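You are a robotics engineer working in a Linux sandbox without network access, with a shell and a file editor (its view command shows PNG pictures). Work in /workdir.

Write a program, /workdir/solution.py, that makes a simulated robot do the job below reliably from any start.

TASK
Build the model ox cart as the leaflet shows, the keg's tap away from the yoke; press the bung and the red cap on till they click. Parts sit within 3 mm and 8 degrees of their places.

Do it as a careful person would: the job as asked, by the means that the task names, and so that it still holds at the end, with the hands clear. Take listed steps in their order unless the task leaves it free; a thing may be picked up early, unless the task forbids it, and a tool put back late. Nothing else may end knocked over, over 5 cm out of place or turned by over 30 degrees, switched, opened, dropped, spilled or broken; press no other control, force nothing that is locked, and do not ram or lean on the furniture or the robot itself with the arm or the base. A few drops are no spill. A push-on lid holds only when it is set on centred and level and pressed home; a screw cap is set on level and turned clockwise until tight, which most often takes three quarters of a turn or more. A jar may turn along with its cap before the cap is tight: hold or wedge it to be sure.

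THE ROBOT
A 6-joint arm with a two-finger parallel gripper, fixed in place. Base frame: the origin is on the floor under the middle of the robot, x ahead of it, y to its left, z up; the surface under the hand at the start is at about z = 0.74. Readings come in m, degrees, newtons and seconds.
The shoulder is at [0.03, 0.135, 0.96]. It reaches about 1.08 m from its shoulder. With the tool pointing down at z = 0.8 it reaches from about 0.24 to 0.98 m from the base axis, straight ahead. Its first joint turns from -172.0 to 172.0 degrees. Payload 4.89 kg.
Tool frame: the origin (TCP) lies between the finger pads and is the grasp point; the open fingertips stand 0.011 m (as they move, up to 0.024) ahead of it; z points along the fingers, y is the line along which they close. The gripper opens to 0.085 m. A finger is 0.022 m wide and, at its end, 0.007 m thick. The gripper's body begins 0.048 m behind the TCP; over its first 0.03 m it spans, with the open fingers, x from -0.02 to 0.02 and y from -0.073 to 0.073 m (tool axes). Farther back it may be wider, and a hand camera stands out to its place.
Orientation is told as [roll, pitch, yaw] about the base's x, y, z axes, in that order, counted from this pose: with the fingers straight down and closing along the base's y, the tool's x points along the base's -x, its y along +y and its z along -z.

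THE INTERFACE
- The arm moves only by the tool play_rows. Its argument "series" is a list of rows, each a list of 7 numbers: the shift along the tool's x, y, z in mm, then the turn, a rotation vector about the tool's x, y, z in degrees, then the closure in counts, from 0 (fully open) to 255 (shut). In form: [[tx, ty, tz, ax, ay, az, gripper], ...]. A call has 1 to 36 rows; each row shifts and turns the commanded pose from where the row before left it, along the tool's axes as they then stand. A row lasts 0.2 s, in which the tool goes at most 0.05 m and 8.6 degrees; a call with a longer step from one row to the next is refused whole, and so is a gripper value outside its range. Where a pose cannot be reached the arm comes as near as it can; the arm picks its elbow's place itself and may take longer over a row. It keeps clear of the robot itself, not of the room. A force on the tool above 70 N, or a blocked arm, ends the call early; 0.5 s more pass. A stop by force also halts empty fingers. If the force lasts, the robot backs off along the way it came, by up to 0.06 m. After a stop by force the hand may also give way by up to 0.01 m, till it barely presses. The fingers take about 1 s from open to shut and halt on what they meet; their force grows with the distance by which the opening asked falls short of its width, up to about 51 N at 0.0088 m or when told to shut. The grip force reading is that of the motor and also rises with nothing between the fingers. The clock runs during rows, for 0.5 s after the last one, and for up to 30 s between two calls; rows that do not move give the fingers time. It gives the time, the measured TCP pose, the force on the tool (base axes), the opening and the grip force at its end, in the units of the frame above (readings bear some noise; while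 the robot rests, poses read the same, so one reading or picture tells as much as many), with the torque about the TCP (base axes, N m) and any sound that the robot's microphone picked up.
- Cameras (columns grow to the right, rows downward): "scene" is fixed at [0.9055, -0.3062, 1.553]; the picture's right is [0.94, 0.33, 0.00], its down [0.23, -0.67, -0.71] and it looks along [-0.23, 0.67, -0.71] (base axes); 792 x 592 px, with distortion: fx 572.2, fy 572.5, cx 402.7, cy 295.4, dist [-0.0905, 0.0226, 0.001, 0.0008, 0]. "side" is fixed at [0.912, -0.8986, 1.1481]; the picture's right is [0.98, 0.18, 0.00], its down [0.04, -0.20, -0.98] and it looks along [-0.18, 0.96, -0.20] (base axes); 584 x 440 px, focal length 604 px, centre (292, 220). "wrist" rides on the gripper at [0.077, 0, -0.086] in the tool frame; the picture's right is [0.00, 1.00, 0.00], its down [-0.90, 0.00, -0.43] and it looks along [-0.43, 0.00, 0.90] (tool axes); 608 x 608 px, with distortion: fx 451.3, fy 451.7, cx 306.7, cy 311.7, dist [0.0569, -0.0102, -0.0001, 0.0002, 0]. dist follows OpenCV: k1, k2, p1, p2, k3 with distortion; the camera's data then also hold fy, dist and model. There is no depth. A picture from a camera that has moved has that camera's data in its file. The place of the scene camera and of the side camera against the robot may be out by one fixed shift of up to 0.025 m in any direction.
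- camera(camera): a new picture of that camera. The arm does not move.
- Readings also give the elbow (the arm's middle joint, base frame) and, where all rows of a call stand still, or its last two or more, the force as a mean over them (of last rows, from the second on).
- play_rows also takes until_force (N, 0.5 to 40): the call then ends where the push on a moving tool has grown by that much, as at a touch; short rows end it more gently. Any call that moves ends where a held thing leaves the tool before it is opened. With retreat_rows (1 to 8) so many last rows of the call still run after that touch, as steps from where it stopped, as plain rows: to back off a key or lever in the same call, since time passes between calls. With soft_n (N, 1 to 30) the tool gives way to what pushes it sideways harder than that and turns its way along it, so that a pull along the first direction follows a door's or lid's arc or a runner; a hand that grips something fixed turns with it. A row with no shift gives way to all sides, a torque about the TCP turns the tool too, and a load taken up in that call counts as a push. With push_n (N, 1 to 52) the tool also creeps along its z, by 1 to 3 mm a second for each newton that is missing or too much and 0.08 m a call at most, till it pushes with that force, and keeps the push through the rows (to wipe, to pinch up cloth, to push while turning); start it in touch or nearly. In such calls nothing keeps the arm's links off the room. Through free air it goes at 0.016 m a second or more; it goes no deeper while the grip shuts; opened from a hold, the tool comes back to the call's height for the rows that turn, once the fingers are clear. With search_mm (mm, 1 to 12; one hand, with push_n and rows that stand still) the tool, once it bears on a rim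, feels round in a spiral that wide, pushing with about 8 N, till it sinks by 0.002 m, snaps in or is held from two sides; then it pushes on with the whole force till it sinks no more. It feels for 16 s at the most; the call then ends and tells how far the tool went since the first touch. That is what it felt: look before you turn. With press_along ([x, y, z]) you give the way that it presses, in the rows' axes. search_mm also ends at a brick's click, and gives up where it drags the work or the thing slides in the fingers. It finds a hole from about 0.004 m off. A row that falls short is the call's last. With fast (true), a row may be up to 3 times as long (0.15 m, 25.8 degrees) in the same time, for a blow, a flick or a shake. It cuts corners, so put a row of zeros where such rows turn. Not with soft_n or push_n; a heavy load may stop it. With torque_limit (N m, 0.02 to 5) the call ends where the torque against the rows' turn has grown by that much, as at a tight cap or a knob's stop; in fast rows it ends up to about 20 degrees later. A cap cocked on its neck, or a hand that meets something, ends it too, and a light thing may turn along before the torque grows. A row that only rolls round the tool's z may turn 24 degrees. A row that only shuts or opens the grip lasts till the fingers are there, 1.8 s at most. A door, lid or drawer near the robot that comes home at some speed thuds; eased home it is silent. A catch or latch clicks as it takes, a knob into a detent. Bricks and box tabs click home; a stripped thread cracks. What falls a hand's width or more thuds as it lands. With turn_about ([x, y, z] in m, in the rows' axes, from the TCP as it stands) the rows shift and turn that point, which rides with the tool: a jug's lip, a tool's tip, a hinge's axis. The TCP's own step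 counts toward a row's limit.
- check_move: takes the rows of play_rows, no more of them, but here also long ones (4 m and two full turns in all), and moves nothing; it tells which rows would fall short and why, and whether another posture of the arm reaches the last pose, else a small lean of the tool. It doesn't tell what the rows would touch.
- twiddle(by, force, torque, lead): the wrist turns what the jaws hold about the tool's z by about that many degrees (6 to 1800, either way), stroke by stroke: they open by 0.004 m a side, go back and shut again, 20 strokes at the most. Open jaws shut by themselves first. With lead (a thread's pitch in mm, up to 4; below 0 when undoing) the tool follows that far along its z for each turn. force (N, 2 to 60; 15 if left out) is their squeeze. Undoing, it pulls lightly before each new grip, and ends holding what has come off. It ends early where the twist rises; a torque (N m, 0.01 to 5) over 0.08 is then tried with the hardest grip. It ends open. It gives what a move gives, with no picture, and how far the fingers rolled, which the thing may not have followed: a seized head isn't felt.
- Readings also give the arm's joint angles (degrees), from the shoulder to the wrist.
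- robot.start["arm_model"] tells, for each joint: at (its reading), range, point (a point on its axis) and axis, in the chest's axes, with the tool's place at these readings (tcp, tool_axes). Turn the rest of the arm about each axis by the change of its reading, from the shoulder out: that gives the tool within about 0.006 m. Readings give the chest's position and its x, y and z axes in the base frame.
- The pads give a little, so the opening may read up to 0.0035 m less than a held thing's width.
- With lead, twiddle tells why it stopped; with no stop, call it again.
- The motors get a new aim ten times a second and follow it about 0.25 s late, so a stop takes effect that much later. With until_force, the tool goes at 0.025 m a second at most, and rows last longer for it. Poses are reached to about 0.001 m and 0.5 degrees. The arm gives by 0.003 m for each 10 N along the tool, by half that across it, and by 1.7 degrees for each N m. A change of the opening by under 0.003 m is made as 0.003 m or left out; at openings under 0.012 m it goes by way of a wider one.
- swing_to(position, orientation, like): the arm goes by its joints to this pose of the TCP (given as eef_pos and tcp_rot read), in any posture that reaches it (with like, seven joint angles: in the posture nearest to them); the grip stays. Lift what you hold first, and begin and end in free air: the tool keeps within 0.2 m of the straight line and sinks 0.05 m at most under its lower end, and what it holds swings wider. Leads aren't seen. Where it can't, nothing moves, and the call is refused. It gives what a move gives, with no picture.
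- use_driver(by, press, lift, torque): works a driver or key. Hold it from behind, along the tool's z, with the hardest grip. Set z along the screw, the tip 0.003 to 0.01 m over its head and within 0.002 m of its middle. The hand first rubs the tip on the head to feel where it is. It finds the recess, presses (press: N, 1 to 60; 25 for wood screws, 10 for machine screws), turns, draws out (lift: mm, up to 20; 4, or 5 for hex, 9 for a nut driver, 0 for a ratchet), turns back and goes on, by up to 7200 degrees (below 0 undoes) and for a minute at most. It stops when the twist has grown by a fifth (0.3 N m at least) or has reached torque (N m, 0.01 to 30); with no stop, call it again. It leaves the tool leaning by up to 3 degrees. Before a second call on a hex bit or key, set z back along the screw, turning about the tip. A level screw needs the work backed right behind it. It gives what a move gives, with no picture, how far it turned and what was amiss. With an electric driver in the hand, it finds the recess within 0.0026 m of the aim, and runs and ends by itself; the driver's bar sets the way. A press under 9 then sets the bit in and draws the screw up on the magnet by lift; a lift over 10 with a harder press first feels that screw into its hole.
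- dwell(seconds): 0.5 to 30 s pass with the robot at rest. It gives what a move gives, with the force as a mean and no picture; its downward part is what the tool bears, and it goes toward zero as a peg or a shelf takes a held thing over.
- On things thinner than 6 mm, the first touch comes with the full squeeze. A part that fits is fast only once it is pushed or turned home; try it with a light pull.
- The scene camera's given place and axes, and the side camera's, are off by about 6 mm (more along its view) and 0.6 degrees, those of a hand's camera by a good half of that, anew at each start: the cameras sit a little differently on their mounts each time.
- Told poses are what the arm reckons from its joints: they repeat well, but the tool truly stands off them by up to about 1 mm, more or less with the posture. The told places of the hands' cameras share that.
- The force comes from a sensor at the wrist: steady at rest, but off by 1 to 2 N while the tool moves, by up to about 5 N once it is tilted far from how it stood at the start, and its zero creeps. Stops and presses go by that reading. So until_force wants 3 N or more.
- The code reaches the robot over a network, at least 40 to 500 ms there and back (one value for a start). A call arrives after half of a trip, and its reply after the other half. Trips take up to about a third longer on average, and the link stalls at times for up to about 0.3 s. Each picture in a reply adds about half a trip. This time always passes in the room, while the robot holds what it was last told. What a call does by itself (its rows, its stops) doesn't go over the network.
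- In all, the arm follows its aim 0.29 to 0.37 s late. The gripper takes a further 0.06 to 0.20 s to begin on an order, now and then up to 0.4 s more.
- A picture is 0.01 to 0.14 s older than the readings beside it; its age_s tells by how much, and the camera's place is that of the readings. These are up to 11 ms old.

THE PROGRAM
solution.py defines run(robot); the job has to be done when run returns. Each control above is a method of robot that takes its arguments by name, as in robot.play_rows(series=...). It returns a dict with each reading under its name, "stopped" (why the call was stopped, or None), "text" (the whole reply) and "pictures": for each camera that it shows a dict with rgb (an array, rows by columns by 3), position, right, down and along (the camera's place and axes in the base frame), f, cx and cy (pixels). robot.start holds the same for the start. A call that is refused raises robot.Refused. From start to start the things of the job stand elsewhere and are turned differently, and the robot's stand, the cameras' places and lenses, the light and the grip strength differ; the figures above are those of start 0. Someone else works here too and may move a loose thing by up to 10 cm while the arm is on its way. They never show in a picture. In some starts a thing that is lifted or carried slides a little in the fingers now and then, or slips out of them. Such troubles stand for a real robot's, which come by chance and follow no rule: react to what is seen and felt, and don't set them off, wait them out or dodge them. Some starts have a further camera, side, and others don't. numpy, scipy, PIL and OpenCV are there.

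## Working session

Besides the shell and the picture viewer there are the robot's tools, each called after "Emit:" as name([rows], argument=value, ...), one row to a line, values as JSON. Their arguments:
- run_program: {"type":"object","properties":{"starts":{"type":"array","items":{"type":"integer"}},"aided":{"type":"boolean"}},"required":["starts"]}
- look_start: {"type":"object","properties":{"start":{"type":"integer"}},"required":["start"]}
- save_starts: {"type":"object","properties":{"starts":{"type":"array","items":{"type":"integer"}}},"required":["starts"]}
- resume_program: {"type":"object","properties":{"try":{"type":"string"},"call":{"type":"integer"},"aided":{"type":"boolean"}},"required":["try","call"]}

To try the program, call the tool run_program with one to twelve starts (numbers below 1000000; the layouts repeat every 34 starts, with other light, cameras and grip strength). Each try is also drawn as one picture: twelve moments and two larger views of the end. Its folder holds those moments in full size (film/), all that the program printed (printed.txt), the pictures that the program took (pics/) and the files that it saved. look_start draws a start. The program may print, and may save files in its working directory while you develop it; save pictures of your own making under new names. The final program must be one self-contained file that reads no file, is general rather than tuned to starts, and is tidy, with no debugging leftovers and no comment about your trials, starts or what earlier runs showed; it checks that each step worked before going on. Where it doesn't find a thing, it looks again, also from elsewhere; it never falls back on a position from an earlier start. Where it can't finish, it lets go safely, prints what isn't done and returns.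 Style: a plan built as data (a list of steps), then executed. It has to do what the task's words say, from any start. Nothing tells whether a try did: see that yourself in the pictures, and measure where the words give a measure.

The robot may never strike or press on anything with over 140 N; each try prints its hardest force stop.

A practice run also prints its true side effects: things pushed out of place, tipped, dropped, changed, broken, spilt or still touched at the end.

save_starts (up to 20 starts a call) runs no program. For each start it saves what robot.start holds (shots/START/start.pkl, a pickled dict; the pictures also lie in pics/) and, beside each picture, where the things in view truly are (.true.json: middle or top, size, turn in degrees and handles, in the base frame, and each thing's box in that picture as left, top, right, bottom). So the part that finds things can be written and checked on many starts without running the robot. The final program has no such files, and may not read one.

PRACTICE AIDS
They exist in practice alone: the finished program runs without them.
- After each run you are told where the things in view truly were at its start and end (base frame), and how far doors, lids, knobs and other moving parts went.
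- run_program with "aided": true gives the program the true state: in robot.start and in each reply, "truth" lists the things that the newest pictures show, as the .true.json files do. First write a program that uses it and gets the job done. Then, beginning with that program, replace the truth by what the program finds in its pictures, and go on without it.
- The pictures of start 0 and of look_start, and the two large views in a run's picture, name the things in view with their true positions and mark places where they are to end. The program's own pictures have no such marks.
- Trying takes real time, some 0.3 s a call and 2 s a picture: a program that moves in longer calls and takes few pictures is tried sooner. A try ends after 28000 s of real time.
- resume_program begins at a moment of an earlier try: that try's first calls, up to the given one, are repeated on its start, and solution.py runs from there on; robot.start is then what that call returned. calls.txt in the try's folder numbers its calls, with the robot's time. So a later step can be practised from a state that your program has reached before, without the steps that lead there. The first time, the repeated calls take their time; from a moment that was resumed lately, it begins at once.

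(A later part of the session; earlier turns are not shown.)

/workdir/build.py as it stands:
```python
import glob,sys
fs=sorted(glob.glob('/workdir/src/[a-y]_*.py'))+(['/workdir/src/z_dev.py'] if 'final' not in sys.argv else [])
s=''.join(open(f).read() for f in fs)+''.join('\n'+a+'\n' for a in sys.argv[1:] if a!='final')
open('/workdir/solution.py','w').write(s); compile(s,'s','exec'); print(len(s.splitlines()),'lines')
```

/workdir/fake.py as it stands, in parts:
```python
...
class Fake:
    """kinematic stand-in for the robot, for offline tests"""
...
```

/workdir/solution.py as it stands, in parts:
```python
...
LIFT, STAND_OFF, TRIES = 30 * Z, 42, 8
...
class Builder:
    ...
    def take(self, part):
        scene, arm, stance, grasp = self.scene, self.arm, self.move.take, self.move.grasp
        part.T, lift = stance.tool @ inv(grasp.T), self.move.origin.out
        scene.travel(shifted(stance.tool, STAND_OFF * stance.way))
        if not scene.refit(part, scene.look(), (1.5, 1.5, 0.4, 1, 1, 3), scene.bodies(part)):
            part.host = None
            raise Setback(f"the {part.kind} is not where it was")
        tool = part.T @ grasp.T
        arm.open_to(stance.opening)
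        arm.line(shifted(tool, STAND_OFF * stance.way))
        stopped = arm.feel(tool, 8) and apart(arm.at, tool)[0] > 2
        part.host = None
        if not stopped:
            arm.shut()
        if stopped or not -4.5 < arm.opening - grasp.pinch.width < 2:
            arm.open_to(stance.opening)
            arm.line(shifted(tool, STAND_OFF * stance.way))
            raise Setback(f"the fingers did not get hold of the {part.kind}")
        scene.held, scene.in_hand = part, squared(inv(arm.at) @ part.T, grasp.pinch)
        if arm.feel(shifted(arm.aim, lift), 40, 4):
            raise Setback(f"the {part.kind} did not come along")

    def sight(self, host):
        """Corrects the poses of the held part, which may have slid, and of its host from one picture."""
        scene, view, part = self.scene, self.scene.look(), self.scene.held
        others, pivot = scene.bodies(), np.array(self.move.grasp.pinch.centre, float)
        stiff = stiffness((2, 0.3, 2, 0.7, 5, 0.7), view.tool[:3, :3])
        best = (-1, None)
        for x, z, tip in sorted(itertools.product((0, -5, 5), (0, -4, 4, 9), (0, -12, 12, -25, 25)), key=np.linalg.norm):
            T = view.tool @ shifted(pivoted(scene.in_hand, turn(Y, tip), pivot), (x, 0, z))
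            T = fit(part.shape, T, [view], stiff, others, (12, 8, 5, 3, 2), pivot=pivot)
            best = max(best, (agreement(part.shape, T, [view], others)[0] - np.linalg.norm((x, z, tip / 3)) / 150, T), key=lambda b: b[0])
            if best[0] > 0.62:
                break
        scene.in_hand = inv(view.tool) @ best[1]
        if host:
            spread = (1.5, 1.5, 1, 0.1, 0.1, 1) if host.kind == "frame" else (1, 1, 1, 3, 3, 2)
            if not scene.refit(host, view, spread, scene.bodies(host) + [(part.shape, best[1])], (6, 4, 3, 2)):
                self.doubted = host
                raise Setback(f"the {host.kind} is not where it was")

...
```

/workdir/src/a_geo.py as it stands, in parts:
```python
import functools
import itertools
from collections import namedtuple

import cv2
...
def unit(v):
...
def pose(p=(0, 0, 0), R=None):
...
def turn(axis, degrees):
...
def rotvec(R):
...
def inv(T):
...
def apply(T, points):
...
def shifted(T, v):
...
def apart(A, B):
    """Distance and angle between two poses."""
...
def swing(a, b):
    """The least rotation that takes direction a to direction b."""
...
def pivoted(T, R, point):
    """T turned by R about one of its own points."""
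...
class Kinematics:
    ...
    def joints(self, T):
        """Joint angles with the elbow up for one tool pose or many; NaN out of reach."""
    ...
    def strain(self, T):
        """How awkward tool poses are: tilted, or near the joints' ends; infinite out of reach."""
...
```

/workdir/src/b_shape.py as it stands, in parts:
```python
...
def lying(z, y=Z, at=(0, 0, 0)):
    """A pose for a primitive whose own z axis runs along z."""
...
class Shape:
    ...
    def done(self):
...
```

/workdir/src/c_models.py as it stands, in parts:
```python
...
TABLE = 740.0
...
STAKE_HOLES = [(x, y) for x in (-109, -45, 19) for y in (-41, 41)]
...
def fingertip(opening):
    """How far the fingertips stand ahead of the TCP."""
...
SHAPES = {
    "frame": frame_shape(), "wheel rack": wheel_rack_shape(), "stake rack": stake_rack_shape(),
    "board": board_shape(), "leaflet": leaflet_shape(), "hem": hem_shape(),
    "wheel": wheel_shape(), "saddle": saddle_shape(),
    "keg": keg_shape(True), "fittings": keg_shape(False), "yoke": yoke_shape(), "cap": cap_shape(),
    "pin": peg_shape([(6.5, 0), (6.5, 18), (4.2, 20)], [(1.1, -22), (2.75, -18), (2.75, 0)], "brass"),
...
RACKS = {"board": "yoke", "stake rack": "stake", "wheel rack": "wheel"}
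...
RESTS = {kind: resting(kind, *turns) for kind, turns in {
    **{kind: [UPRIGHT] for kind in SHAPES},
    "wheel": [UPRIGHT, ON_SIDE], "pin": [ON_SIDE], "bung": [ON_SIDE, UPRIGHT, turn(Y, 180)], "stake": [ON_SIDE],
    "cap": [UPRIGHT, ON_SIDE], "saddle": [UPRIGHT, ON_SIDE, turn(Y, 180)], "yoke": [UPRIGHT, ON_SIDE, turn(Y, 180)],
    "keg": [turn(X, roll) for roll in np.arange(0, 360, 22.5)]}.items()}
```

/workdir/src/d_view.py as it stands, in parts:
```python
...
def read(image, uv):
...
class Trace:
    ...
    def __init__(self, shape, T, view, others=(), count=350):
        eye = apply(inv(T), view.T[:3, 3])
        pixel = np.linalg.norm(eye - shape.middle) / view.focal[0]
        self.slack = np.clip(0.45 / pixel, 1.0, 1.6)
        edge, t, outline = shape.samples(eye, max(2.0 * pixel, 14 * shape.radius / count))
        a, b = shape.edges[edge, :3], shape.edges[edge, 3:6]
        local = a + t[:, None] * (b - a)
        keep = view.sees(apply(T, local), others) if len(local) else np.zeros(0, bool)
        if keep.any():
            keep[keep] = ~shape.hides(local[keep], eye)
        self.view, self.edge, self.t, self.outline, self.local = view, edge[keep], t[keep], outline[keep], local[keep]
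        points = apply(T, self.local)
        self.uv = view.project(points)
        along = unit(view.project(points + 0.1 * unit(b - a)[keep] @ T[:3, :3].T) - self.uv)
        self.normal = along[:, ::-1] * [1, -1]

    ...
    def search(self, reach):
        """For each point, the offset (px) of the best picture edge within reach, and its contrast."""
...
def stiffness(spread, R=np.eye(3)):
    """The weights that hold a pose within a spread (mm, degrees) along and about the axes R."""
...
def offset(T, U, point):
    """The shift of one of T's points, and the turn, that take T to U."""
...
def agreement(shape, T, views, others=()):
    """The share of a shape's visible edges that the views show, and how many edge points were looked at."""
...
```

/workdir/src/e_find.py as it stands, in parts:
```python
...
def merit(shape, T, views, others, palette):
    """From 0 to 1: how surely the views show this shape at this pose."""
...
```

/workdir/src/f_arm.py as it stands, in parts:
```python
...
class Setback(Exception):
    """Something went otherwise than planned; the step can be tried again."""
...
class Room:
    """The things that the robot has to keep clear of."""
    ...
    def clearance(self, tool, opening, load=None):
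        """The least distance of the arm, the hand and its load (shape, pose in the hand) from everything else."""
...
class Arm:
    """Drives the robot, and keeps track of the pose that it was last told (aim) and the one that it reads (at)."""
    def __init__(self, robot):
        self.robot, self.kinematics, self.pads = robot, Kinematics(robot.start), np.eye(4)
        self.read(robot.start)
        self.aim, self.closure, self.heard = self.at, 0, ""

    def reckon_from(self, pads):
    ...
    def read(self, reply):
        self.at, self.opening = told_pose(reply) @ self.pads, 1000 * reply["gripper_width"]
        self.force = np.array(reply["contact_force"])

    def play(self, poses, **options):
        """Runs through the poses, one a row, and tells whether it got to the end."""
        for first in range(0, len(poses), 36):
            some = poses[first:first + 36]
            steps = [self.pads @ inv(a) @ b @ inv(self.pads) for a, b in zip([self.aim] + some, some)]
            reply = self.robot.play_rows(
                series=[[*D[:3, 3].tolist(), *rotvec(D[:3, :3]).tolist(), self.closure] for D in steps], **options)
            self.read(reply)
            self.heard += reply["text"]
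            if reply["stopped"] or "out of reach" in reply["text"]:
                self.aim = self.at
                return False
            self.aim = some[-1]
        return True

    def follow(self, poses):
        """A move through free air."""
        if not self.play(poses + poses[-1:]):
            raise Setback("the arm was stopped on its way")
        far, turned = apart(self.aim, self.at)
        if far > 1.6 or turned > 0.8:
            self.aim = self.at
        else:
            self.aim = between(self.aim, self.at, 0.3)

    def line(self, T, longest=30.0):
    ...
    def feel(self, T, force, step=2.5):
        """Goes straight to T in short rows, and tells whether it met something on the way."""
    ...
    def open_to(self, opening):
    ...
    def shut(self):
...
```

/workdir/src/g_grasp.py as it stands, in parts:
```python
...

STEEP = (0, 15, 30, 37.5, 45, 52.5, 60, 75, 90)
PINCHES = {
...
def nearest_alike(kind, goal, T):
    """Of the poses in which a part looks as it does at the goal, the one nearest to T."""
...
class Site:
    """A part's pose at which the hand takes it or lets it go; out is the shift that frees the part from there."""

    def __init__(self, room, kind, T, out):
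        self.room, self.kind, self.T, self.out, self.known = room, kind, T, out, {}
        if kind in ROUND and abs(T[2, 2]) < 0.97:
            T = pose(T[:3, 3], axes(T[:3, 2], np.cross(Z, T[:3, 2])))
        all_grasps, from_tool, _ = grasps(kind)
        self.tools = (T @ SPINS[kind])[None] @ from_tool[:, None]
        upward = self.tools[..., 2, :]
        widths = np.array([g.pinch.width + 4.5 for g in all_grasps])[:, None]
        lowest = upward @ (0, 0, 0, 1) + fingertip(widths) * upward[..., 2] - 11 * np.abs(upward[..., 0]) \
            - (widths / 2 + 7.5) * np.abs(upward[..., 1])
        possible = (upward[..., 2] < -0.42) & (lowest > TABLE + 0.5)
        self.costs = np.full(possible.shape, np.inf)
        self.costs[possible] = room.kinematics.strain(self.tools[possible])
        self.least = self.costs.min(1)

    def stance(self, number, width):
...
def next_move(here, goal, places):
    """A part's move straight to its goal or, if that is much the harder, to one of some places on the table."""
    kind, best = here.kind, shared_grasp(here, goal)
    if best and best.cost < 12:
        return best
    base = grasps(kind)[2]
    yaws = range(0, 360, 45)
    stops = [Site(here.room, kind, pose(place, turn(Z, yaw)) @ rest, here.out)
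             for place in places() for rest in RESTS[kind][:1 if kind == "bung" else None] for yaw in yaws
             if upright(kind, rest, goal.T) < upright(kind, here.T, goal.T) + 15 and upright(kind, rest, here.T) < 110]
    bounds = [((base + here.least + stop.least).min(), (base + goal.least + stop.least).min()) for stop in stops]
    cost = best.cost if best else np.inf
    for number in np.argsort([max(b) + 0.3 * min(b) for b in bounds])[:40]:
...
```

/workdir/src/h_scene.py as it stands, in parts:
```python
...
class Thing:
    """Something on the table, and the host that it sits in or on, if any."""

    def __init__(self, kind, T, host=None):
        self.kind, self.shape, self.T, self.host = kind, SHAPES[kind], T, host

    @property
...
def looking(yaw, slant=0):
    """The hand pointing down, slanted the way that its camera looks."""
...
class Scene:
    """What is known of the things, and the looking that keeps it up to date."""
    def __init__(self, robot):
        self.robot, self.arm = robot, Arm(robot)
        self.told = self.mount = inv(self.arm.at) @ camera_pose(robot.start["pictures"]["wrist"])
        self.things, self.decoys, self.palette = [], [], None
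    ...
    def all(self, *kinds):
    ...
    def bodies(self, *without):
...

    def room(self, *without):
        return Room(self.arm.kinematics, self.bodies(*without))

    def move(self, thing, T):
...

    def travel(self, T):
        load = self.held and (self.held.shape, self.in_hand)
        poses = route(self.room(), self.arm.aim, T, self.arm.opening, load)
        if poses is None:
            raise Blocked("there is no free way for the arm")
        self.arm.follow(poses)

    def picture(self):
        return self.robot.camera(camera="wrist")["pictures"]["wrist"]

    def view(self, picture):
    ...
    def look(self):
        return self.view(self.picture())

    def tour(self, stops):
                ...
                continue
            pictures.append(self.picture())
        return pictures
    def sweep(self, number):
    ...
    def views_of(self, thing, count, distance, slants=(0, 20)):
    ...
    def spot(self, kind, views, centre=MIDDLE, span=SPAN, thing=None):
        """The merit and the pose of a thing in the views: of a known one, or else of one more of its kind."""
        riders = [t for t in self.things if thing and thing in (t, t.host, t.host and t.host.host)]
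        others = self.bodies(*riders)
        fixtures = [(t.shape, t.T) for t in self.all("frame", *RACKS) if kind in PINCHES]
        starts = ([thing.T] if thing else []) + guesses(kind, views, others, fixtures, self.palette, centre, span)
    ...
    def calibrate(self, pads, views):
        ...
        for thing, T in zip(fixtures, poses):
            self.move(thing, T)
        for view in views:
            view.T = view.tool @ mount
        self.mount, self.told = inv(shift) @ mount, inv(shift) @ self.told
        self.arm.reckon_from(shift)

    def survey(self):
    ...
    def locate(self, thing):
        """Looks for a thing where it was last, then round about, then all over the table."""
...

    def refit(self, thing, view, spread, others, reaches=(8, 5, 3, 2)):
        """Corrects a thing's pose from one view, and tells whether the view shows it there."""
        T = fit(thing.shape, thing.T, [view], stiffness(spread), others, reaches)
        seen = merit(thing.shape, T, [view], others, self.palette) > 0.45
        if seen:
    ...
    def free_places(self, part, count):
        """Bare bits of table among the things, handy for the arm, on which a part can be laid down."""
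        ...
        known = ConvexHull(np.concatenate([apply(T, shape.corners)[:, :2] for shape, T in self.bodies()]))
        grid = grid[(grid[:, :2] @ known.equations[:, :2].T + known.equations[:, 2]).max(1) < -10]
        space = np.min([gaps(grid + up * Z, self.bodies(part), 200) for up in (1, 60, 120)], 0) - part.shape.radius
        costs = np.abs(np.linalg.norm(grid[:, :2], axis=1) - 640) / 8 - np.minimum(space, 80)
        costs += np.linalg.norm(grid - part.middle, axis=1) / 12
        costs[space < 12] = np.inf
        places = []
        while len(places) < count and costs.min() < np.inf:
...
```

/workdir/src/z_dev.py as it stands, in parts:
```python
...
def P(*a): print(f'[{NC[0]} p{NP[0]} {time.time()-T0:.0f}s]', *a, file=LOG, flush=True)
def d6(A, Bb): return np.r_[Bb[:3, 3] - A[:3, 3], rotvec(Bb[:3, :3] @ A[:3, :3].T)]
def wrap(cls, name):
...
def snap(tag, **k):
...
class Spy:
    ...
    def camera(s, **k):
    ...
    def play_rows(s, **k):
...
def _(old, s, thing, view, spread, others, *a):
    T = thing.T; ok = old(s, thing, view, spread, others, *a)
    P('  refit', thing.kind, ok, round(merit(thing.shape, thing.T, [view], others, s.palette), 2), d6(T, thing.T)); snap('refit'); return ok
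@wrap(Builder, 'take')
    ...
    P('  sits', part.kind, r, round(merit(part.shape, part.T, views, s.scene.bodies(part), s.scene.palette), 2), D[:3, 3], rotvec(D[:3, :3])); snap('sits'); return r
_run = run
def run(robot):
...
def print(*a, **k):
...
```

```bash
cd /workdir && cp -r src src_v1 && python - <<'EOF'
import re
def sub(f,a,b):
    s=open(f).read(); assert s.count(a)==1,(f,a,s.count(a)); open(f,'w').write(s.replace(a,b))
f='src/f_arm.py'
sub(f,'''        self.aim, self.closure, self.heard = self.at, 0, ""
''','''        self.aim, self.closure = self.at, 0
''')
sub(f,'''        self.robot, self.kinematics, self.pads = robot, Kinematics(robot.start), np.eye(4)
''','''        self.robot, self.kinematics, self.pads, self.clicked = robot, Kinematics(robot.start), np.eye(4), False
''')
sub(f,'''        self.force = np.array(reply["contact_force"])
''','''        self.force = np.array(reply["contact_force"])
        self.listen(reply)

    def listen(self, reply):
        self.clicked |= bool(re.search("heard:.*(snap|click)", reply["text"]))

    def picture(self):
        reply = self.robot.camera(camera="wrist")
        self.listen(reply)
        return reply["pictures"]["wrist"]
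''')
sub(f,'''            reply = self.robot.play_rows(
                series=[[*D[:3, 3].tolist(), *rotvec(D[:3, :3]).tolist(), self.closure] for D in steps], **options)
            self.read(reply)
            self.heard += reply["text"]
''','''            rows = [[*D[:3, 3].tolist(), *rotvec(D[:3, :3]).tolist(), self.closure] for D in steps]
            try:
                reply = self.robot.play_rows(series=rows, **options)
            except self.robot.Refused as refusal:
                raise Setback(f"the robot refused a move: {refusal}")
            self.read(reply)
''')
sub(f,'''    def follow(self, poses):
        """A move through free air."""
        if not self.play(poses + poses[-1:]):
            raise Setback("the arm was stopped on its way")
''','''    def follow(self, poses, wary=0):
        """A move through free air, which over its last wary millimetres would end at a touch."""
        first = max([0] + [i + 1 for i, T in enumerate(poses) if apart(T, poses[-1])[0] >= wary])
        if wary:
            arrived = self.play(poses[:first]) and self.play(poses[first:] + poses[-1:], until_force=12)
        else:
            arrived = self.play(poses + poses[-1:])
        if not arrived:
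            raise Setback("the arm was stopped on its way")
''')
sub('src/a_geo.py','import itertools\n','import itertools\nimport re\n')
f='src/g_grasp.py'
sub(f,'''    """A part's pose at which the hand takes it or lets it go; out is the shift that frees the part from there."""

    def __init__(self, room, kind, T, out):''','''    """A part's pose at which the hand takes it or lets it go.

    out is the shift that frees the part from there, and shunned lists tool poses that have not worked.
    """

    def __init__(self, room, kind, T, out=LIFT, shunned=()):''')
sub(f,'''        self.least = self.costs.min(1)
''','''        for tool in shunned:
            self.costs += 4 * ((self.tools[..., :3, :3] * tool[:3, :3]).sum((-1, -2)) > 2.9)
        self.least = self.costs.min(1)
''')
sub(f,'''pose(place, turn(Z, yaw)) @ rest, here.out)''','''pose(place, turn(Z, yaw)) @ rest)''')
sub(f,'''STEEP = (0,''','''LIFT = 30 * Z
STEEP = (0,''')
f='src/h_scene.py'
sub(f,'''    """Something on the table, and the host that it sits in or on, if any."""

    def __init__(self, kind, T, host=None):
        self.kind, self.shape, self.T, self.host = kind, SHAPES[kind], T, host
''','''    """Something on the table, the host that it sits in or on, if any, and whether its pose is in doubt."""

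    def __init__(self, kind, T, host=None):
        self.kind, self.shape, self.T, self.host, self.doubted = kind, SHAPES[kind], T, host, False

    def rides(self, other):
        return self.host is not None and (self.host is other or self.host.rides(other))
''')
sub(f,'''        self.robot, self.arm = robot, Arm(robot)
''','''        self.arm = Arm(robot)
        self.waypoint = self.arm.aim
''')
sub(f,'''    def room(self, *without):
        return Room(self.arm.kinematics, self.bodies(*without))
''','''    def family(self, thing):
        return [t for t in self.things if t is thing or t.rides(thing)]

    def room(self, without=None):
        return Room(self.arm.kinematics, self.bodies(*self.family(without), *self.family(self.held)))
''')
sub(f,'''    def travel(self, T):
        load = self.held and (self.held.shape, self.in_hand)
''','''    def travel(self, T, wary=0):
        if np.isnan(self.arm.kinematics.joints(self.arm.aim)[0]):
            self.arm.line(self.waypoint)
        load = self.held and (self.held.shape, self.in_hand)
''')
sub(f,'''        self.arm.follow(poses)

    def picture(self):
        return self.robot.camera(camera="wrist")["pictures"]["wrist"]
''','''        self.arm.follow(poses, wary)
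        self.waypoint = T
''')
sub(f,'return self.view(self.picture())','return self.view(self.arm.picture())')
sub(f,'pictures.append(self.picture())','pictures.append(self.arm.picture())')
sub(f,'''        riders = [t for t in self.things if thing and thing in (t, t.host, t.host and t.host.host)]
        others = self.bodies(*riders)
''','''        others = self.bodies(*self.family(thing))
''')
sub(f,'''            self.move(thing, T)
            if moved < 35:
                break
        return True
''','''            self.move(thing, T)
            if moved < 35:
                break
        thing.doubted = False
        return True
''')
sub(f,'''    def refit(self''','''    def refresh(self):
        """Looks over the table for things that have been moved."""
        views = [self.view(p) for p in self.sweep(0)]
        for thing in self.things:
            others = self.bodies(thing)
            if not thing.host and thing.kind != "leaflet" and merit(thing.shape, thing.T, views, others, self.palette) < 0.4:
                value, T = self.spot(thing.kind, views, thing.middle, 130, thing)
                if value > 0.4:
                    self.move(thing, T)

    def refit(self''')
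sub(f,'''        grid = grid[(grid[:, :2] @ known.equations[:, :2].T + known.equations[:, 2]).max(1) < -10]
''','''        inside = -(grid[:, :2] @ known.equations[:, :2].T + known.equations[:, 2]).max(1)
''')
sub(f,'''        costs += np.linalg.norm(grid - part.middle, axis=1) / 12
        costs[space < 12] = np.inf
''','''        costs += np.linalg.norm(grid - part.middle, axis=1) / 12 - np.minimum(inside, 70)
        costs[(space < 12) | (inside < 25)] = np.inf
''')
EOF
cat > src/i_job.py <<'EOF'


# ---------------------------------------------------------------- the job

# A part's place is given in its host's frame, and out is the shift from which it comes in.
Step = namedtuple("Step", "action kind host place out", defaults=[None] * 4)

PLAN = [
    Step("survey", "table"),
    *[Step("fit", "wheel", "frame", lying(Y, at=(-45, 67 * side, 78)), 61 * side * Y) for side in (1, -1)],
    *[Step("fit", "pin", "frame", pose((-45, 91.8 * side, 85.8)), 28 * Z) for side in (1, -1)],
    *[Step("fit", "saddle", "frame", pose((x, 0, 104)), 17 * Z) for x in (-73, -17)],
    Step("fit", "keg", "frame", pose((-45, 0, 140)), 20 * Z),
    Step("fit", "bung", "keg", pose((0, 0, 28.5)), 16 * Z),
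    Step("press", "bung"),
    Step("check", "cart"),
    *[Step("fit", "stake", "frame", pose((x, y, 104)), 18 * Z) for x, y in STAKE_HOLES],
    Step("fit", "yoke", "frame", pose((135.4, 0, 104)), 28 * Z),
    Step("fit", "cap", "frame", pose((135.4, 0, 118)), 16 * Z),
    Step("press", "cap"),
    Step("check", "cart"),
]

# How far short of its place a part may be let go: it drops in by itself, or is pressed home afterwards.
SHORT = {"wheel": 2, "pin": 10, "saddle": 4, "keg": 3.5, "bung": 9.5, "stake": 5, "yoke": 5, "cap": 9.5}
PRESSED = [step.kind for step in PLAN if step.action == "press"]
STAND_OFF, TRIES = 42, 10


def squared(T, pinch):
    """A part's pose in the hand once the pads have centred it and turned it square to them."""
    axis = T[:3, :3] @ pinch.axis
    T = pivoted(T, swing(axis, np.sign(axis[1]) * Y), np.array(pinch.centre, float))
    return shifted(T, -apply(T, pinch.centre)[1] * Y)


class Builder:
    """Carries out the steps of the plan. For each step that is done, done holds the part that it dealt with."""

    def __init__(self, robot):
        self.scene = Scene(robot)
        self.arm, self.done, self.move, self.shunned = self.scene.arm, {}, None, []

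    def host(self, step):
        return self.scene.all(step.host)[0]

    def goal(self, step):
        T = self.host(step).T
        return T @ step.place, T[:3, :3] @ step.out

    def undo(self, part):
        """Counts a part as loose again."""
        self.done, part.host = {number: thing for number, thing in self.done.items() if thing is not part}, None

    # ---- handling one part

    def take(self, part):
        scene, arm, stance, grasp = self.scene, self.arm, self.move.take, self.move.grasp
        part.T, before = stance.tool @ inv(grasp.T), shifted(stance.tool, STAND_OFF * stance.way)
        if scene.room().clearance(before, arm.opening) < 8 or arm.opening < stance.opening:
            arm.open_to(stance.opening)
        scene.travel(before, 40)
        if not scene.refit(part, scene.look(), (1.5, 1.5, 0.4, 1, 1, 3), scene.bodies(part)):
            if part.host:
                part.host.doubted = True
            part.doubted = True
            raise Setback(f"the {part.kind} is not where it was")
        tool = part.T @ grasp.T
        arm.open_to(stance.opening)
        arm.line(shifted(tool, STAND_OFF * stance.way))
        stopped = arm.feel(tool, 8) and apart(arm.at, tool)[0] > 2
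        part.host, arm.clicked = None, False
        if not stopped:
            arm.shut()
        if stopped or not -4.5 < arm.opening - grasp.pinch.width < 2:
            arm.open_to(stance.opening)
            arm.line(shifted(tool, STAND_OFF * stance.way))
            self.shunned.append(tool)
            raise Setback(f"the fingers did not get hold of the {part.kind}")
        scene.held, scene.in_hand = part, squared(inv(arm.at) @ part.T, grasp.pinch)
        if arm.feel(shifted(arm.aim, self.move.origin.out), 40, 4):
            raise Setback(f"the {part.kind} did not come along")

    def holds(self):
        return self.arm.opening > self.move.grasp.pinch.width - 6

    def sight(self, view):
        """Corrects the pose of the held part, which may have slid in the fingers."""
        scene, shape, pivot = self.scene, self.scene.held.shape, np.array(self.move.grasp.pinch.centre, float)
        others, was = scene.bodies(*scene.family(scene.held)), view.tool @ scene.in_hand
        spread, best = np.array((2, 0.3, 2, 0.7, 5, 0.7)), (-1, None)
        for x, z, tip in sorted(itertools.product((0, -5, 5), (0, -4, 4, 9), (0, -12, 12, -25, 25)), key=np.linalg.norm):
            T = view.tool @ shifted(pivoted(scene.in_hand, turn(Y, tip), pivot), (x, 0, z))
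            T = fit(shape, T, [view], stiffness(spread, view.tool[:3, :3]), others, (12, 8, 5, 3, 2), pivot=pivot)
            best = max(best, (agreement(shape, T, [view], others)[0] - np.linalg.norm((x, z, tip / 3)) / 150, T), key=lambda b: b[0])
            if best[0] > 0.62:
                break
        value, T = best
        if value < 0.3:
            raise Setback(f"the {scene.held.kind} is not to be seen in the hand")
        slide = offset(was, T, pivot)
        if np.linalg.norm(slide[:3]) < 2.2 and np.linalg.norm(slide[3:]) < 5:
            T = fit(shape, T, [view], stiffness(spread / (12, 1, 12, 1, 5, 1), view.tool[:3, :3]), others, (3, 2), was, pivot)
        scene.in_hand = inv(view.tool) @ T

    def tool_for(self, goal):
        return nearest_alike(self.scene.held.kind, goal, self.arm.aim @ self.scene.in_hand) @ inv(self.scene.in_hand)

    def line_up(self, step):
        """From a picture of the held part and its host: the tool pose that puts the part in its place."""
        scene, view, host, part = self.scene, self.scene.look(), self.host(step), self.scene.held
        self.sight(view)
        spread = (1.5, 1.5, 0.2, 0.1, 0.1, 1) if host.kind == "frame" else (1, 0.4, 0.4, 3, 3, 1)
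        if not scene.refit(host, view, spread, scene.bodies(host) + [(part.shape, view.tool @ scene.in_hand)], (6, 4, 3, 2)):
            host.doubted = True
            raise Setback(f"the {host.kind} is not where it was")
        tool = self.tool_for(self.goal(step)[0])
        if scene.room().clearance(tool, self.arm.opening) < -1.5:
            raise Setback(f"the {part.kind} has slid too far in the fingers")
        return tool

    def let_go(self, stance):
        scene, arm, part = self.scene, self.arm, self.scene.held
        scene.move(part, arm.at @ scene.in_hand)
        scene.held = None
        arm.open_to(stance.opening)
        arm.feel(shifted(arm.aim, STAND_OFF * stance.way), 15, 5)

    def slide_in(self, step, tool, force):
        """Slides the held part into its place, and tells how far short of it the part stops."""
        arm, way = self.arm, unit(self.goal(step)[1])
        level = abs(way[2]) < 0.5
        if level:
            # A sideways push would move the light cart sooner than stop the hand, so the entry is checked by eye.
            arm.feel(shifted(tool, 0.65 * self.goal(step)[1]), force, 2)
            tool, before = self.line_up(step), tool
            if apart(tool, before)[0] > 4:
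                return np.inf
            arm.aim = arm.at
            tool = shifted(arm.at, (tool - arm.at)[:3, 3] @ way * way)
        arm.feel(tool if level else shifted(tool, -2 * way), force, 2)
        return (arm.at - tool)[:3, 3] @ way

    def insert(self, step, stance):
        scene, arm, out = self.scene, self.arm, self.goal(step)[1]
        hover = shifted(stance.tool, out + 14 * unit(out))
        scene.travel(hover, 40)
        for force, aside in ((9, 0), (12, 1.4), (15, -1.4), (20, 0)):
            tool = self.line_up(step)
            away = (tool @ scene.in_hand)[:3, 3] - (tool @ scene.mount)[:3, 3]
            tool = shifted(tool, aside * unit(np.cross(np.cross(out, away), out)))
            arm.line(shifted(tool, out))
            try:
                if self.slide_in(step, tool, force) < SHORT[step.kind] and self.holds():
                    return self.let_go(stance)
            finally:
                if scene.held:
                    arm.feel(shifted(tool, out + 6 * unit(out)), 25, 4)
            if not self.holds():
                raise Setback(f"the {step.kind} slipped out")
        self.shunned.append(tool)
        raise Setback(f"the {step.kind} does not go in")

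    def set_down(self, site, stance):
        scene, arm = self.scene, self.arm
        scene.travel(shifted(stance.tool, site.out + 14 * unit(site.out)), 40)
        try:
            self.sight(scene.look())
            tool = self.tool_for(site.T)
        except Setback:
            tool = stance.tool
        if scene.room().clearance(tool, arm.opening) < -1:
            tool = stance.tool
        arm.line(shifted(tool, site.out))
        arm.feel(shifted(tool, -2 * unit(site.out)), 7, 2)
        self.let_go(stance)

    def sits(self, step, part, views):
        """Tells whether the views show a part in its place or, before it is pressed, ready over it."""
        (goal, out), others = self.goal(step), self.scene.bodies(part)
        goal = nearest_alike(part.kind, goal, part.T)
        proud = part.kind in PRESSED and list(self.done.values()).count(part) < 2
        if proud:
            goal = shifted(goal, np.clip((part.T - goal)[:3, 3] @ unit(out), 0, 9) * unit(out))
        spread = (2, 0.5, 0.5, 6, 1, 1) if part.kind == "keg" else (0.4, 0.4, 3, 3, 3, 2)
        trials = [fit(part.shape, T, views, stiffness(spread, goal[:3, :3]), others, (6, 4, 3, 2), goal, 0 * X) for T in (goal, part.T)]
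        value, T = max(((merit(part.shape, T, views, others, self.scene.palette), T) for T in trials), key=lambda t: t[0])
        if value > 0.35:
            self.scene.move(part, T)
        far, turned = apart(T, nearest_alike(part.kind, goal, T))
        return value > 0.35 and far < 2.4 + proud and turned < 6.5 + 8 * proud

    def verify(self, step, part, views):
        """Tells whether a part sits right, looking again from close by if the given views leave a doubt."""
        scene, host = self.scene, self.host(step)
        for again in (True, False):
            if host.kind == "frame" and views:
                scene.refit(host, views, (1.5, 1.5, 0.2, 0.1, 0.1, 1), scene.bodies(host), (6, 4, 3, 2))
            if self.sits(step, part, views):
                return True
            if again:
                views = scene.views_of(part, 3, 170 + 1.1 * part.shape.radius, (0, 25))
        return False

    def recover(self):
        """Empties the hand after a setback: puts a held part down, or notes where it fell."""
        scene, arm, part = self.scene, self.arm, self.scene.held
        arm.play([arm.at] * 3)
        if not part or not self.holds():
            if part:
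                scene.held = None
                scene.move(part, pose(arm.at[:3, 3] * (1, 1, 0) + TABLE * Z) @ RESTS[part.kind][0])
            arm.feel(shifted(arm.aim, 15 * Z), 10, 5)
            return
        try:
            self.set_down(self.move.origin, self.move.take)
        except Setback:
            arm.play([arm.at] * 3)
            if self.holds():
                arm.feel(shifted(arm.aim, (TABLE - arm.aim[2, 3]) * Z), 5, 5)
                self.let_go(self.move.take)
            else:
                self.recover()

    # ---- the steps

    def survey(self, number, step):
        self.scene.survey()

    def plan_move(self, step, part):
        """The next move for a part, or None. A part that sits in its place already is drawn out the way it came."""
        scene, (T, out) = self.scene, self.goal(step)
        room, off = scene.room(part), (part.T - T)[:3, 3]
        engaged = np.linalg.norm(np.cross(off, unit(out))) < 6 and np.linalg.norm(off) < np.linalg.norm(out)
        goal = Site(room, part.kind, T, out, self.shunned)
        here = Site(room, part.kind, part.T, out if engaged else LIFT, self.shunned)
        return next_move(here, goal, lambda: scene.free_places(part, 3)), goal

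    def fit(self, number, step):
        scene = self.scene
        spares = [t for t in scene.all(step.kind) if t not in self.done.values()]
        spares.sort(key=lambda t: (bool(t.host), np.linalg.norm(t.middle - self.goal(step)[0][:3, 3])))
        for _ in range(7 + len(spares)):
            if not spares:
                raise Setback(f"the hand can't get at the {step.kind}")
            part = spares[0]
            if not part.host or part.doubted:
                scene.locate(part)
            self.move, goal = self.plan_move(step, part)
            if not self.move:
                spares.pop(0)
                continue
            self.take(part)
            if self.move.site is not goal:
                self.set_down(self.move.site, self.move.put)
                continue
            self.insert(step, self.move.put)
            if self.verify(step, part, [scene.look()]):
                part.host = self.host(step)
                return part
        raise Setback(f"the {step.kind} is not in its place")

    def press(self, number, step):
        scene, arm, part, fitting = self.scene, self.arm, self.done[number - 1], PLAN[number - 1]
        top, room = apply(part.T, part.shape.hi * Z), scene.room(part)
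        tools = [pose(top + (fingertip(0) + 8) * Z, looking(yaw)) for yaw in range(0, 360, 15)]
        tool = min(tools, key=lambda T: arm.kinematics.strain(T) - min(room.clearance(T, 0), 10) + apart(T, arm.aim)[1] / 100)
        scene.travel(shifted(tool, 20 * Z))
        if not self.verify(fitting, part, [scene.look()]):
            self.undo(part)
            raise Setback(f"the {part.kind} is not where it was")
        tool = pose(apply(part.T, part.shape.hi * Z) + (fingertip(0) + 8) * Z, tool[:3, :3])
        scene.travel(shifted(tool, 10 * Z))
        arm.shut()
        arm.feel(shifted(tool, -20 * Z), 4, 2)
        for force in (15, 30, 42, 52, 52):
            if not arm.clicked:
                arm.play([arm.aim] * 8, push_n=force)
        arm.aim = arm.at
        arm.line(shifted(tool, 45 * Z))
        arm.open_to(85)
        self.done[number] = part
        if arm.clicked:
            scene.move(part, nearest_alike(part.kind, self.goal(fitting)[0], part.T))
        elif not self.verify(fitting, part, [scene.look()]):
            del self.done[number]
            raise Setback(f"the {part.kind} did not click")
        return part

    def check(self, number, step):
        scene, frame = self.scene, self.scene.all("frame")[0]
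        views = scene.views_of(frame, 4, 330, (0, 20))
        if not scene.refit(frame, views, (1.5, 1.5, 0.2, 0.1, 0.1, 1), scene.bodies(frame)):
            frame.doubted = True
            raise Setback("the frame is not where it was")
        fitted = [(PLAN[n], part) for n, part in sorted(self.done.items()) if PLAN[n].action == "fit"]
        astray = [part for fitting, part in fitted if not (self.sits(fitting, part, views) or self.verify(fitting, part, []))]
        for part in astray:
            self.undo(part)
        if astray:
            raise Setback("out of place: " + ", ".join(part.kind for part in astray))

    def build(self):
        """Works through the plan, and returns the numbers of the steps that could not be done."""
        setbacks = [0] * len(PLAN)
        while True:
            left = [n for n in range(len(PLAN)) if n not in self.done]
            if not left or setbacks[left[0]] >= TRIES:
                return left
            number, step = left[0], PLAN[left[0]]
            try:
                if setbacks[number] % 3 == 2 and self.scene.all("frame"):
                    self.scene.refresh()
                for thing in self.scene.things:
                    if thing.doubted and thing.kind in ("frame", "keg", *RACKS):
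                        self.scene.locate(thing)
                self.done[number] = getattr(self, step.action)(number, step)
                self.shunned = []
            except Setback as setback:
                print(f"{step.action} {step.kind}: {setback}")
                setbacks[number] += 1
                self.recover()


def run(robot):
    left = Builder(robot).build()
    print("Not done: " + ", ".join(f"{PLAN[n].action} {PLAN[n].kind}" for n in left) if left else "The ox cart is built.")
EOF
python - <<'EOF'
def sub(f,a,b):
    s=open(f).read(); assert s.count(a)>=1,(f,a,s.count(a)); open(f,'w').write(s.replace(a,b))
f='/workdir/src/h_scene.py'
sub(f,'''    def refit(self, thing, view, spread, others, reaches=(8, 5, 3, 2)):
        """Corrects a thing's pose from one view, and tells whether the view shows it there."""
        T = fit(thing.shape, thing.T, [view], stiffness(spread), others, reaches)
        seen = merit(thing.shape, T, [view], others, self.palette) > 0.45''','''    def refit(self, thing, views, spread, others, reaches=(8, 5, 3, 2)):
        """Corrects a thing's pose from some views, and tells whether they show it there."""
        T = fit(thing.shape, thing.T, views, stiffness(spread), others, reaches)
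        seen = merit(thing.shape, T, views, others, self.palette) > 0.45''')
f='/workdir/src/i_job.py'
sub(f,'scene.refit(part, scene.look(),','scene.refit(part, [scene.look()],')
sub(f,'scene.refit(host, view, spread','scene.refit(host, [view], spread')
f='/workdir/src/d_view.py'
sub(f,'max(2.0 * pixel, 14 * shape.radius / count)','max(2.0 * pixel, min(14 * shape.radius / count, 9 * pixel))')
f='/workdir/src/z_dev.py'
sub(f,'merit(thing.shape, thing.T, [view], others','merit(thing.shape, thing.T, view, others')
sub(f,'''_run = run''','''@wrap(Arm, 'play')
def _(old, s, poses, **o):
    a = s.at; r = old(s, poses, **o)
    if 'push_n' in o: P('  push', o['push_n'], d6(a, s.at)[:3], s.force)
    return r
@wrap(Builder, 'build')
def _(old, s):
    r = old(s); snap('end'); return r
_run = run''')
EOF
python build.py && . ./env.sh && python -c "
from fake import *
b=Builder(Fake(0)); print(b.arm.clicked, Fake(0).start['text'][-200:])"; cat dev.py | head -30
```

```text
1975 lines
False ip_force: 0.0
joint angles: [12.7, 0.4, 0.0, 109.8, 110.2, 90.0, 12.6]
elbow: [0.0621, 0.008, 1.3849]
chest position: [0.0, 0.0, 0.9602]
chest axes: [[1.0, 0.0, 0.0], [0.0, 1.0, 0.0], [0.0, 0.0, 1.0]]
import pickle,glob,json,sys,os
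for f in sorted(glob.glob('/workdir/src/[a-y]_*.py')): exec(compile(open(f).read(),f,'exec'))
from sheet import sheet
np.set_printoptions(precision=2,suppress=True,linewidth=200)
```

Emit:
run_program(starts=[1,4,6,8,10,11,12,14,15,17,18,20])

```text
start 1: the simulator could not run this start; take another

start 4: the program ran to its end; ended at 632 s after 273 calls; force stops 0; side effects: none; picture: runs/011_start4/film.png
truly, at the start (base frame, m): cart frame middle [0.545, 0.487, 0.803], turned -43.0 degrees; cart wheel middle [0.286, 0.588, 0.805], turned -53.0 degrees; linchpin middle [0.275, 0.488, 0.746], turned 160.0 degrees; cart wheel middle [0.347, 0.634, 0.805], turned -53.0 degrees; linchpin middle [0.488, 0.904, 0.746], turned -170.0 degrees; stake middle [0.314, 0.85, 0.799], turned -49.0 degrees; stake middle [0.347, 0.812, 0.799], turned -49.0 degrees; stake middle [0.38, 0.775, 0.799], turned -49.0 degrees; stake middle [0.277, 0.816, 0.799], turned -49.0 degrees; stake middle [0.31, 0.779, 0.799], turned -49.0 degrees; stake middle [0.343, 0.741, 0.799], turned -49.0 degrees; keg saddle middle [0.468, 0.282, 0.756], turned 166.0 degrees; keg saddle middle [0.657, 0.14, 0.756], turned 108.0 degrees; little keg middle [0.715, 0.248, 0.786], turned 153.0 degrees; yoke middle [0.861, 0.186, 0.788], turned -41.0 degrees; bung middle [0.903, 0.334, 0.749], turned -25.0 degrees
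truly, at the end (base frame, m): cart frame middle [0.545, 0.487, 0.803], turned -43.0 degrees; cart wheel middle [0.466, 0.469, 0.817], turned 136.0 degrees; linchpin middle [0.575, 0.584, 0.825], turned -11.0 degrees; cart wheel middle [0.559, 0.567, 0.817], turned 136.0 degrees; linchpin middle [0.488, 0.904, 0.746], turned -170.0 degrees; stake middle [0.314, 0.85, 0.799], turned -49.0 degrees; stake middle [0.347, 0.812, 0.799], turned -49.0 degrees; stake middle [0.38, 0.775, 0.799], turned -49.0 degrees; stake middle [0.277, 0.816, 0.799], turned -49.0 degrees; stake middle [0.31, 0.779, 0.799], turned -49.0 degrees; stake middle [0.343, 0.741, 0.799], turned -49.0 degrees; keg saddle middle [0.468, 0.282, 0.756], turned 166.0 degrees; keg saddle middle [0.657, 0.14, 0.756], turned 108.0 degrees; little keg middle [0.715, 0.248, 0.786], turned 153.0 degrees; yoke middle [0.861, 0.186, 0.788], turned -41.0 degrees; bung middle [0.903, 0.334, 0.749], turned -25.0 degrees
fit pin: there is no free way for the arm
fit pin: the hand can't get at the pin
fit pin: the hand can't get at the pin
fit pin: the hand can't get at the pin
fit pin: the hand can't get at the pin
fit pin: the hand can't get at the pin
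fit pin: the hand can't get at the pin
fit pin: the hand can't get at the pin
fit pin: the hand can't get at the pin
fit pin: the hand can't get at the pin
fit pin: the hand can't get at the pin
Not done: fit pin, fit saddle, fit saddle, fit keg, fit bung, press bung, check cart, fit stake, fit stake, fit stake, fit stake, fit stake, fit stake, fit yoke, fit cap, press cap, check cart

start 6: the simulator could not run this start; take another

start 8: the simulator could not run this start; take another

start 10: the program ran to its end; ended at 3023 s after 1148 calls; force stops 0; side effects: none; picture: runs/011_start10/film.png
truly, at the start (base frame, m): cart frame middle [0.453, 0.514, 0.803], turned -141.0 degrees; cart wheel middle [0.165, 0.619, 0.805], turned -62.0 degrees; linchpin middle [0.404, 0.94, 0.746], turned -37.0 degrees; cart wheel middle [0.233, 0.654, 0.805], turned -62.0 degrees; linchpin middle [0.251, 0.528, 0.746], turned 179.0 degrees; stake middle [0.235, 0.845, 0.799], turned -30.0 degrees; stake middle [0.278, 0.821, 0.799], turned -30.0 degrees; stake middle [0.322, 0.796, 0.799], turned -30.0 degrees; stake middle [0.21, 0.802, 0.799], turned -30.0 degrees; stake middle [0.254, 0.777, 0.799], turned -30.0 degrees; stake middle [0.297, 0.753, 0.799], turned -30.0 degrees; keg saddle middle [0.864, 0.36, 0.756], turned -117.0 degrees; keg saddle middle [0.509, 0.344, 0.756], turned -13.0 degrees; little keg middle [0.675, 0.379, 0.786], turned -144.0 degrees; yoke middle [0.742, 0.182, 0.788], turned -53.0 degrees; bung middle [0.698, 0.098, 0.749], turned -64.0 degrees
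truly, at the end (base frame, m): cart frame middle [0.454, 0.514, 0.803], turned -141.0 degrees; cart wheel middle [0.447, 0.595, 0.817], turned -141.0 degrees; linchpin middle [0.432, 0.613, 0.825], turned 23.0 degrees; cart wheel middle [0.53, 0.49, 0.817], turned 39.0 degrees; linchpin middle [0.546, 0.47, 0.825], turned -146.0 degrees; stake middle [0.235, 0.845, 0.799], turned -30.0 degrees; stake middle [0.278, 0.821, 0.799], turned -30.0 degrees; stake middle [0.322, 0.796, 0.799], turned -30.0 degrees; stake middle [0.21, 0.802, 0.799], turned -30.0 degrees; stake middle [0.254, 0.777, 0.799], turned -30.0 degrees; stake middle [0.297, 0.753, 0.799], turned -30.0 degrees; keg saddle middle [0.467, 0.525, 0.849], turned -141.0 degrees; keg saddle middle [0.511, 0.561, 0.849], turned -141.0 degrees; little keg middle [0.501, 0.554, 0.88], turned -141.0 degrees; yoke middle [0.742, 0.182, 0.788], turned -53.0 degrees; bung middle [0.492, 0.546, 0.913], turned -153.0 degrees
fit pin: the hand can't get at the pin
check cart: out of place: saddle, saddle, keg, bung
fit saddle: a saddle is not to be seen
fit saddle: a saddle is not to be seen
fit saddle: a saddle is not to be seen
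fit saddle: a saddle is not to be seen
fit saddle: a saddle is not to be seen
fit saddle: a saddle is not to be seen
fit saddle: a saddle is not to be seen
fit saddle: a saddle is not to be seen
fit saddle: a saddle is not to be seen
fit saddle: a saddle is not to be seen
Not done: fit saddle, fit saddle, fit keg, fit bung, press bung, check cart, fit stake, fit stake, fit stake, fit stake, fit stake, fit stake, fit yoke, fit cap, press cap, check cart

start 11: the simulator could not run this start; take another

start 12: the simulator could not run this start; take another

start 14: the program ran to its end; ended at 2775 s after 1318 calls; force stops 0; side effects: none; picture: runs/011_start14/film.png
truly, at the start (base frame, m): cart frame middle [0.498, 0.369, 0.803], turned -154.0 degrees; cart wheel middle [0.215, 0.504, 0.805], turned -68.0 degrees; linchpin middle [0.682, 0.57, 0.746], turned -120.0 degrees; cart wheel middle [0.285, 0.532, 0.805], turned -68.0 degrees; linchpin middle [0.389, 0.572, 0.746], turned -18.0 degrees; stake middle [0.31, 0.795, 0.799], turned -33.0 degrees; stake middle [0.353, 0.768, 0.799], turned -33.0 degrees; stake middle [0.395, 0.741, 0.799], turned -33.0 degrees; stake middle [0.284, 0.753, 0.799], turned -33.0 degrees; stake middle [0.326, 0.726, 0.799], turned -33.0 degrees; stake middle [0.368, 0.699, 0.799], turned -33.0 degrees; keg saddle middle [0.944, 0.216, 0.756], turned -154.0 degrees; keg saddle middle [0.888, 0.036, 0.756], turned -76.0 degrees; little keg middle [0.715, 0.244, 0.787], turned -35.0 degrees; yoke middle [0.805, 0.118, 0.788], turned -35.0 degrees; bung middle [0.806, 0.309, 0.749], turned -24.0 degrees
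truly, at the end (base frame, m): cart frame middle [0.498, 0.369, 0.803], turned -154.0 degrees; cart wheel middle [0.51, 0.449, 0.817], turned -154.0 degrees; linchpin middle [0.578, 0.305, 0.825], turned -140.0 degrees; cart wheel middle [0.568, 0.328, 0.817], turned -154.0 degrees; linchpin middle [0.5, 0.471, 0.825], turned 29.0 degrees; stake middle [0.31, 0.795, 0.799], turned -33.0 degrees; stake middle [0.353, 0.768, 0.799], turned -33.0 degrees; stake middle [0.395, 0.741, 0.799], turned -33.0 degrees; stake middle [0.284, 0.753, 0.799], turned -33.0 degrees; stake middle [0.326, 0.726, 0.799], turned -33.0 degrees; stake middle [0.368, 0.699, 0.799], turned -33.0 degrees; keg saddle middle [0.565, 0.4, 0.849], turned -154.0 degrees; keg saddle middle [0.514, 0.376, 0.849], turned 26.0 degrees; little keg middle [0.55, 0.394, 0.88], turned -154.0 degrees; yoke middle [0.805, 0.118, 0.788], turned -35.0 degrees; bung middle [0.54, 0.389, 0.913], turned -21.0 degrees
fit pin: the pin is not in its place
fit bung: the bung is not where it was
check cart: out of place: saddle, saddle
fit saddle: a saddle is not to be seen
fit saddle: a saddle is not to be seen
fit saddle: a saddle is not to be seen
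fit saddle: a saddle is not to be seen
fit saddle: a saddle is not to be seen
fit saddle: a saddle is not to be seen
fit saddle: a saddle is not to be seen
fit saddle: a saddle is not to be seen
fit saddle: a saddle is not to be seen
fit saddle: a saddle is not to be seen
Not done: fit saddle, fit saddle, check cart, fit stake, fit stake, fit stake, fit stake, fit stake, fit stake, fit yoke, fit cap, press cap, check cart

start 15: the simulator could not run this start; take another

start 17: the program did not end by itself; ended at 136 s after 74 calls; force stops 0; side effects: none; picture: runs/011_start17/film.png
truly, at the start (base frame, m): cart frame middle [0.566, 0.51, 0.803], turned 137.0 degrees; cart wheel middle [0.243, 0.511, 0.805], turned -45.0 degrees; linchpin middle [0.426, 0.421, 0.746], turned -88.0 degrees; cart wheel middle [0.297, 0.564, 0.805], turned -45.0 degrees; linchpin middle [0.422, 0.783, 0.746], turned -114.0 degrees; stake middle [0.294, 0.83, 0.799], turned -59.0 degrees; stake middle [0.319, 0.787, 0.799], turned -59.0 degrees; stake middle [0.345, 0.745, 0.799], turned -59.0 degrees; stake middle [0.251, 0.805, 0.799], turned -59.0 degrees; stake middle [0.276, 0.762, 0.799], turned -59.0 degrees; stake middle [0.302, 0.719, 0.799], turned -59.0 degrees; keg saddle middle [0.877, 0.346, 0.756], turned -31.0 degrees; keg saddle middle [0.779, 0.428, 0.756], turned 54.0 degrees; little keg middle [0.762, 0.341, 0.787], turned -45.0 degrees; yoke middle [0.831, 0.202, 0.788], turned -45.0 degrees; bung middle [0.693, 0.153, 0.749], turned -103.0 degrees
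truly, at the end (base frame, m): cart frame middle [0.566, 0.51, 0.803], turned 137.0 degrees; cart wheel middle [0.243, 0.511, 0.805], turned -45.0 degrees; linchpin middle [0.426, 0.421, 0.746], turned -88.0 degrees; cart wheel middle [0.297, 0.564, 0.805], turned -45.0 degrees; linchpin middle [0.422, 0.783, 0.746], turned -114.0 degrees; stake middle [0.294, 0.83, 0.799], turned -59.0 degrees; stake middle [0.319, 0.787, 0.799], turned -59.0 degrees; stake middle [0.345, 0.745, 0.799], turned -59.0 degrees; stake middle [0.251, 0.805, 0.799], turned -59.0 degrees; stake middle [0.276, 0.762, 0.799], turned -59.0 degrees; stake middle [0.302, 0.719, 0.799], turned -59.0 degrees; keg saddle middle [0.877, 0.346, 0.756], turned -31.0 degrees; keg saddle middle [0.779, 0.428, 0.756], turned 54.0 degrees; little keg middle [0.762, 0.341, 0.787], turned -45.0 degrees; yoke middle [0.831, 0.202, 0.788], turned -45.0 degrees; bung middle [0.693, 0.153, 0.749], turned -103.0 degrees

start 18: the program ran to its end; ended at 885 s after 351 calls; force stops 0; side effects: none; picture: runs/011_start18/film.png
truly, at the start (base frame, m): cart frame middle [0.601, 0.529, 0.803], turned 55.0 degrees; cart wheel middle [0.327, 0.582, 0.805], turned -57.0 degrees; linchpin middle [0.524, 0.851, 0.746], turned -4.0 degrees; cart wheel middle [0.391, 0.624, 0.805], turned -57.0 degrees; linchpin middle [0.363, 0.914, 0.746], turned -19.0 degrees; stake middle [0.38, 0.832, 0.799], turned -48.0 degrees; stake middle [0.413, 0.795, 0.799], turned -48.0 degrees; stake middle [0.447, 0.757, 0.799], turned -48.0 degrees; stake middle [0.343, 0.798, 0.799], turned -48.0 degrees; stake middle [0.376, 0.761, 0.799], turned -48.0 degrees; stake middle [0.409, 0.724, 0.799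], turned -48.0 degrees; keg saddle middle [1.0, 0.383, 0.756], turned 65.0 degrees; keg saddle middle [0.797, 0.154, 0.756], turned -64.0 degrees; little keg middle [0.675, 0.245, 0.768], turned 51.0 degrees; yoke middle [0.937, 0.237, 0.788], turned -45.0 degrees; bung middle [0.956, 0.148, 0.749], turned 86.0 degrees
truly, at the end (base frame, m): cart frame middle [0.609, 0.524, 0.803], turned 56.0 degrees; cart wheel middle [0.64, 0.449, 0.817], turned 56.0 degrees; linchpin middle [0.509, 0.536, 0.825], turned -109.0 degrees; cart wheel middle [0.529, 0.524, 0.817], turned -124.0 degrees; linchpin middle [0.363, 0.914, 0.746], turned -19.0 degrees; stake middle [0.38, 0.832, 0.799], turned -48.0 degrees; stake middle [0.413, 0.795, 0.799], turned -48.0 degrees; stake middle [0.447, 0.757, 0.799], turned -48.0 degrees; stake middle [0.343, 0.798, 0.799], turned -48.0 degrees; stake middle [0.376, 0.761, 0.799], turned -48.0 degrees; stake middle [0.409, 0.724, 0.799], turned -48.0 degrees; keg saddle middle [1.0, 0.383, 0.756], turned 65.0 degrees; keg saddle middle [0.797, 0.154, 0.756], turned -64.0 degrees; little keg middle [0.675, 0.245, 0.768], turned 51.0 degrees; yoke middle [0.937, 0.237, 0.788], turned -45.0 degrees; bung middle [0.956, 0.148, 0.749], turned 86.0 degrees
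fit wheel: the frame is not where it was
fit pin: the pin is not where it was
fit pin: the hand can't get at the pin
fit pin: the hand can't get at the pin
fit pin: the hand can't get at the pin
fit pin: the hand can't get at the pin
fit pin: the hand can't get at the pin
fit pin: the hand can't get at the pin
fit pin: the hand can't get at the pin
fit pin: the hand can't get at the pin
fit pin: the hand can't get at the pin
fit pin: the hand can't get at the pin
fit pin: the hand can't get at the pin
Not done: fit pin, fit saddle, fit saddle, fit keg, fit bung, press bung, check cart, fit stake, fit stake, fit stake, fit stake, fit stake, fit stake, fit yoke, fit cap, press cap, check cart

start 20: the simulator could not run this start; take another
```

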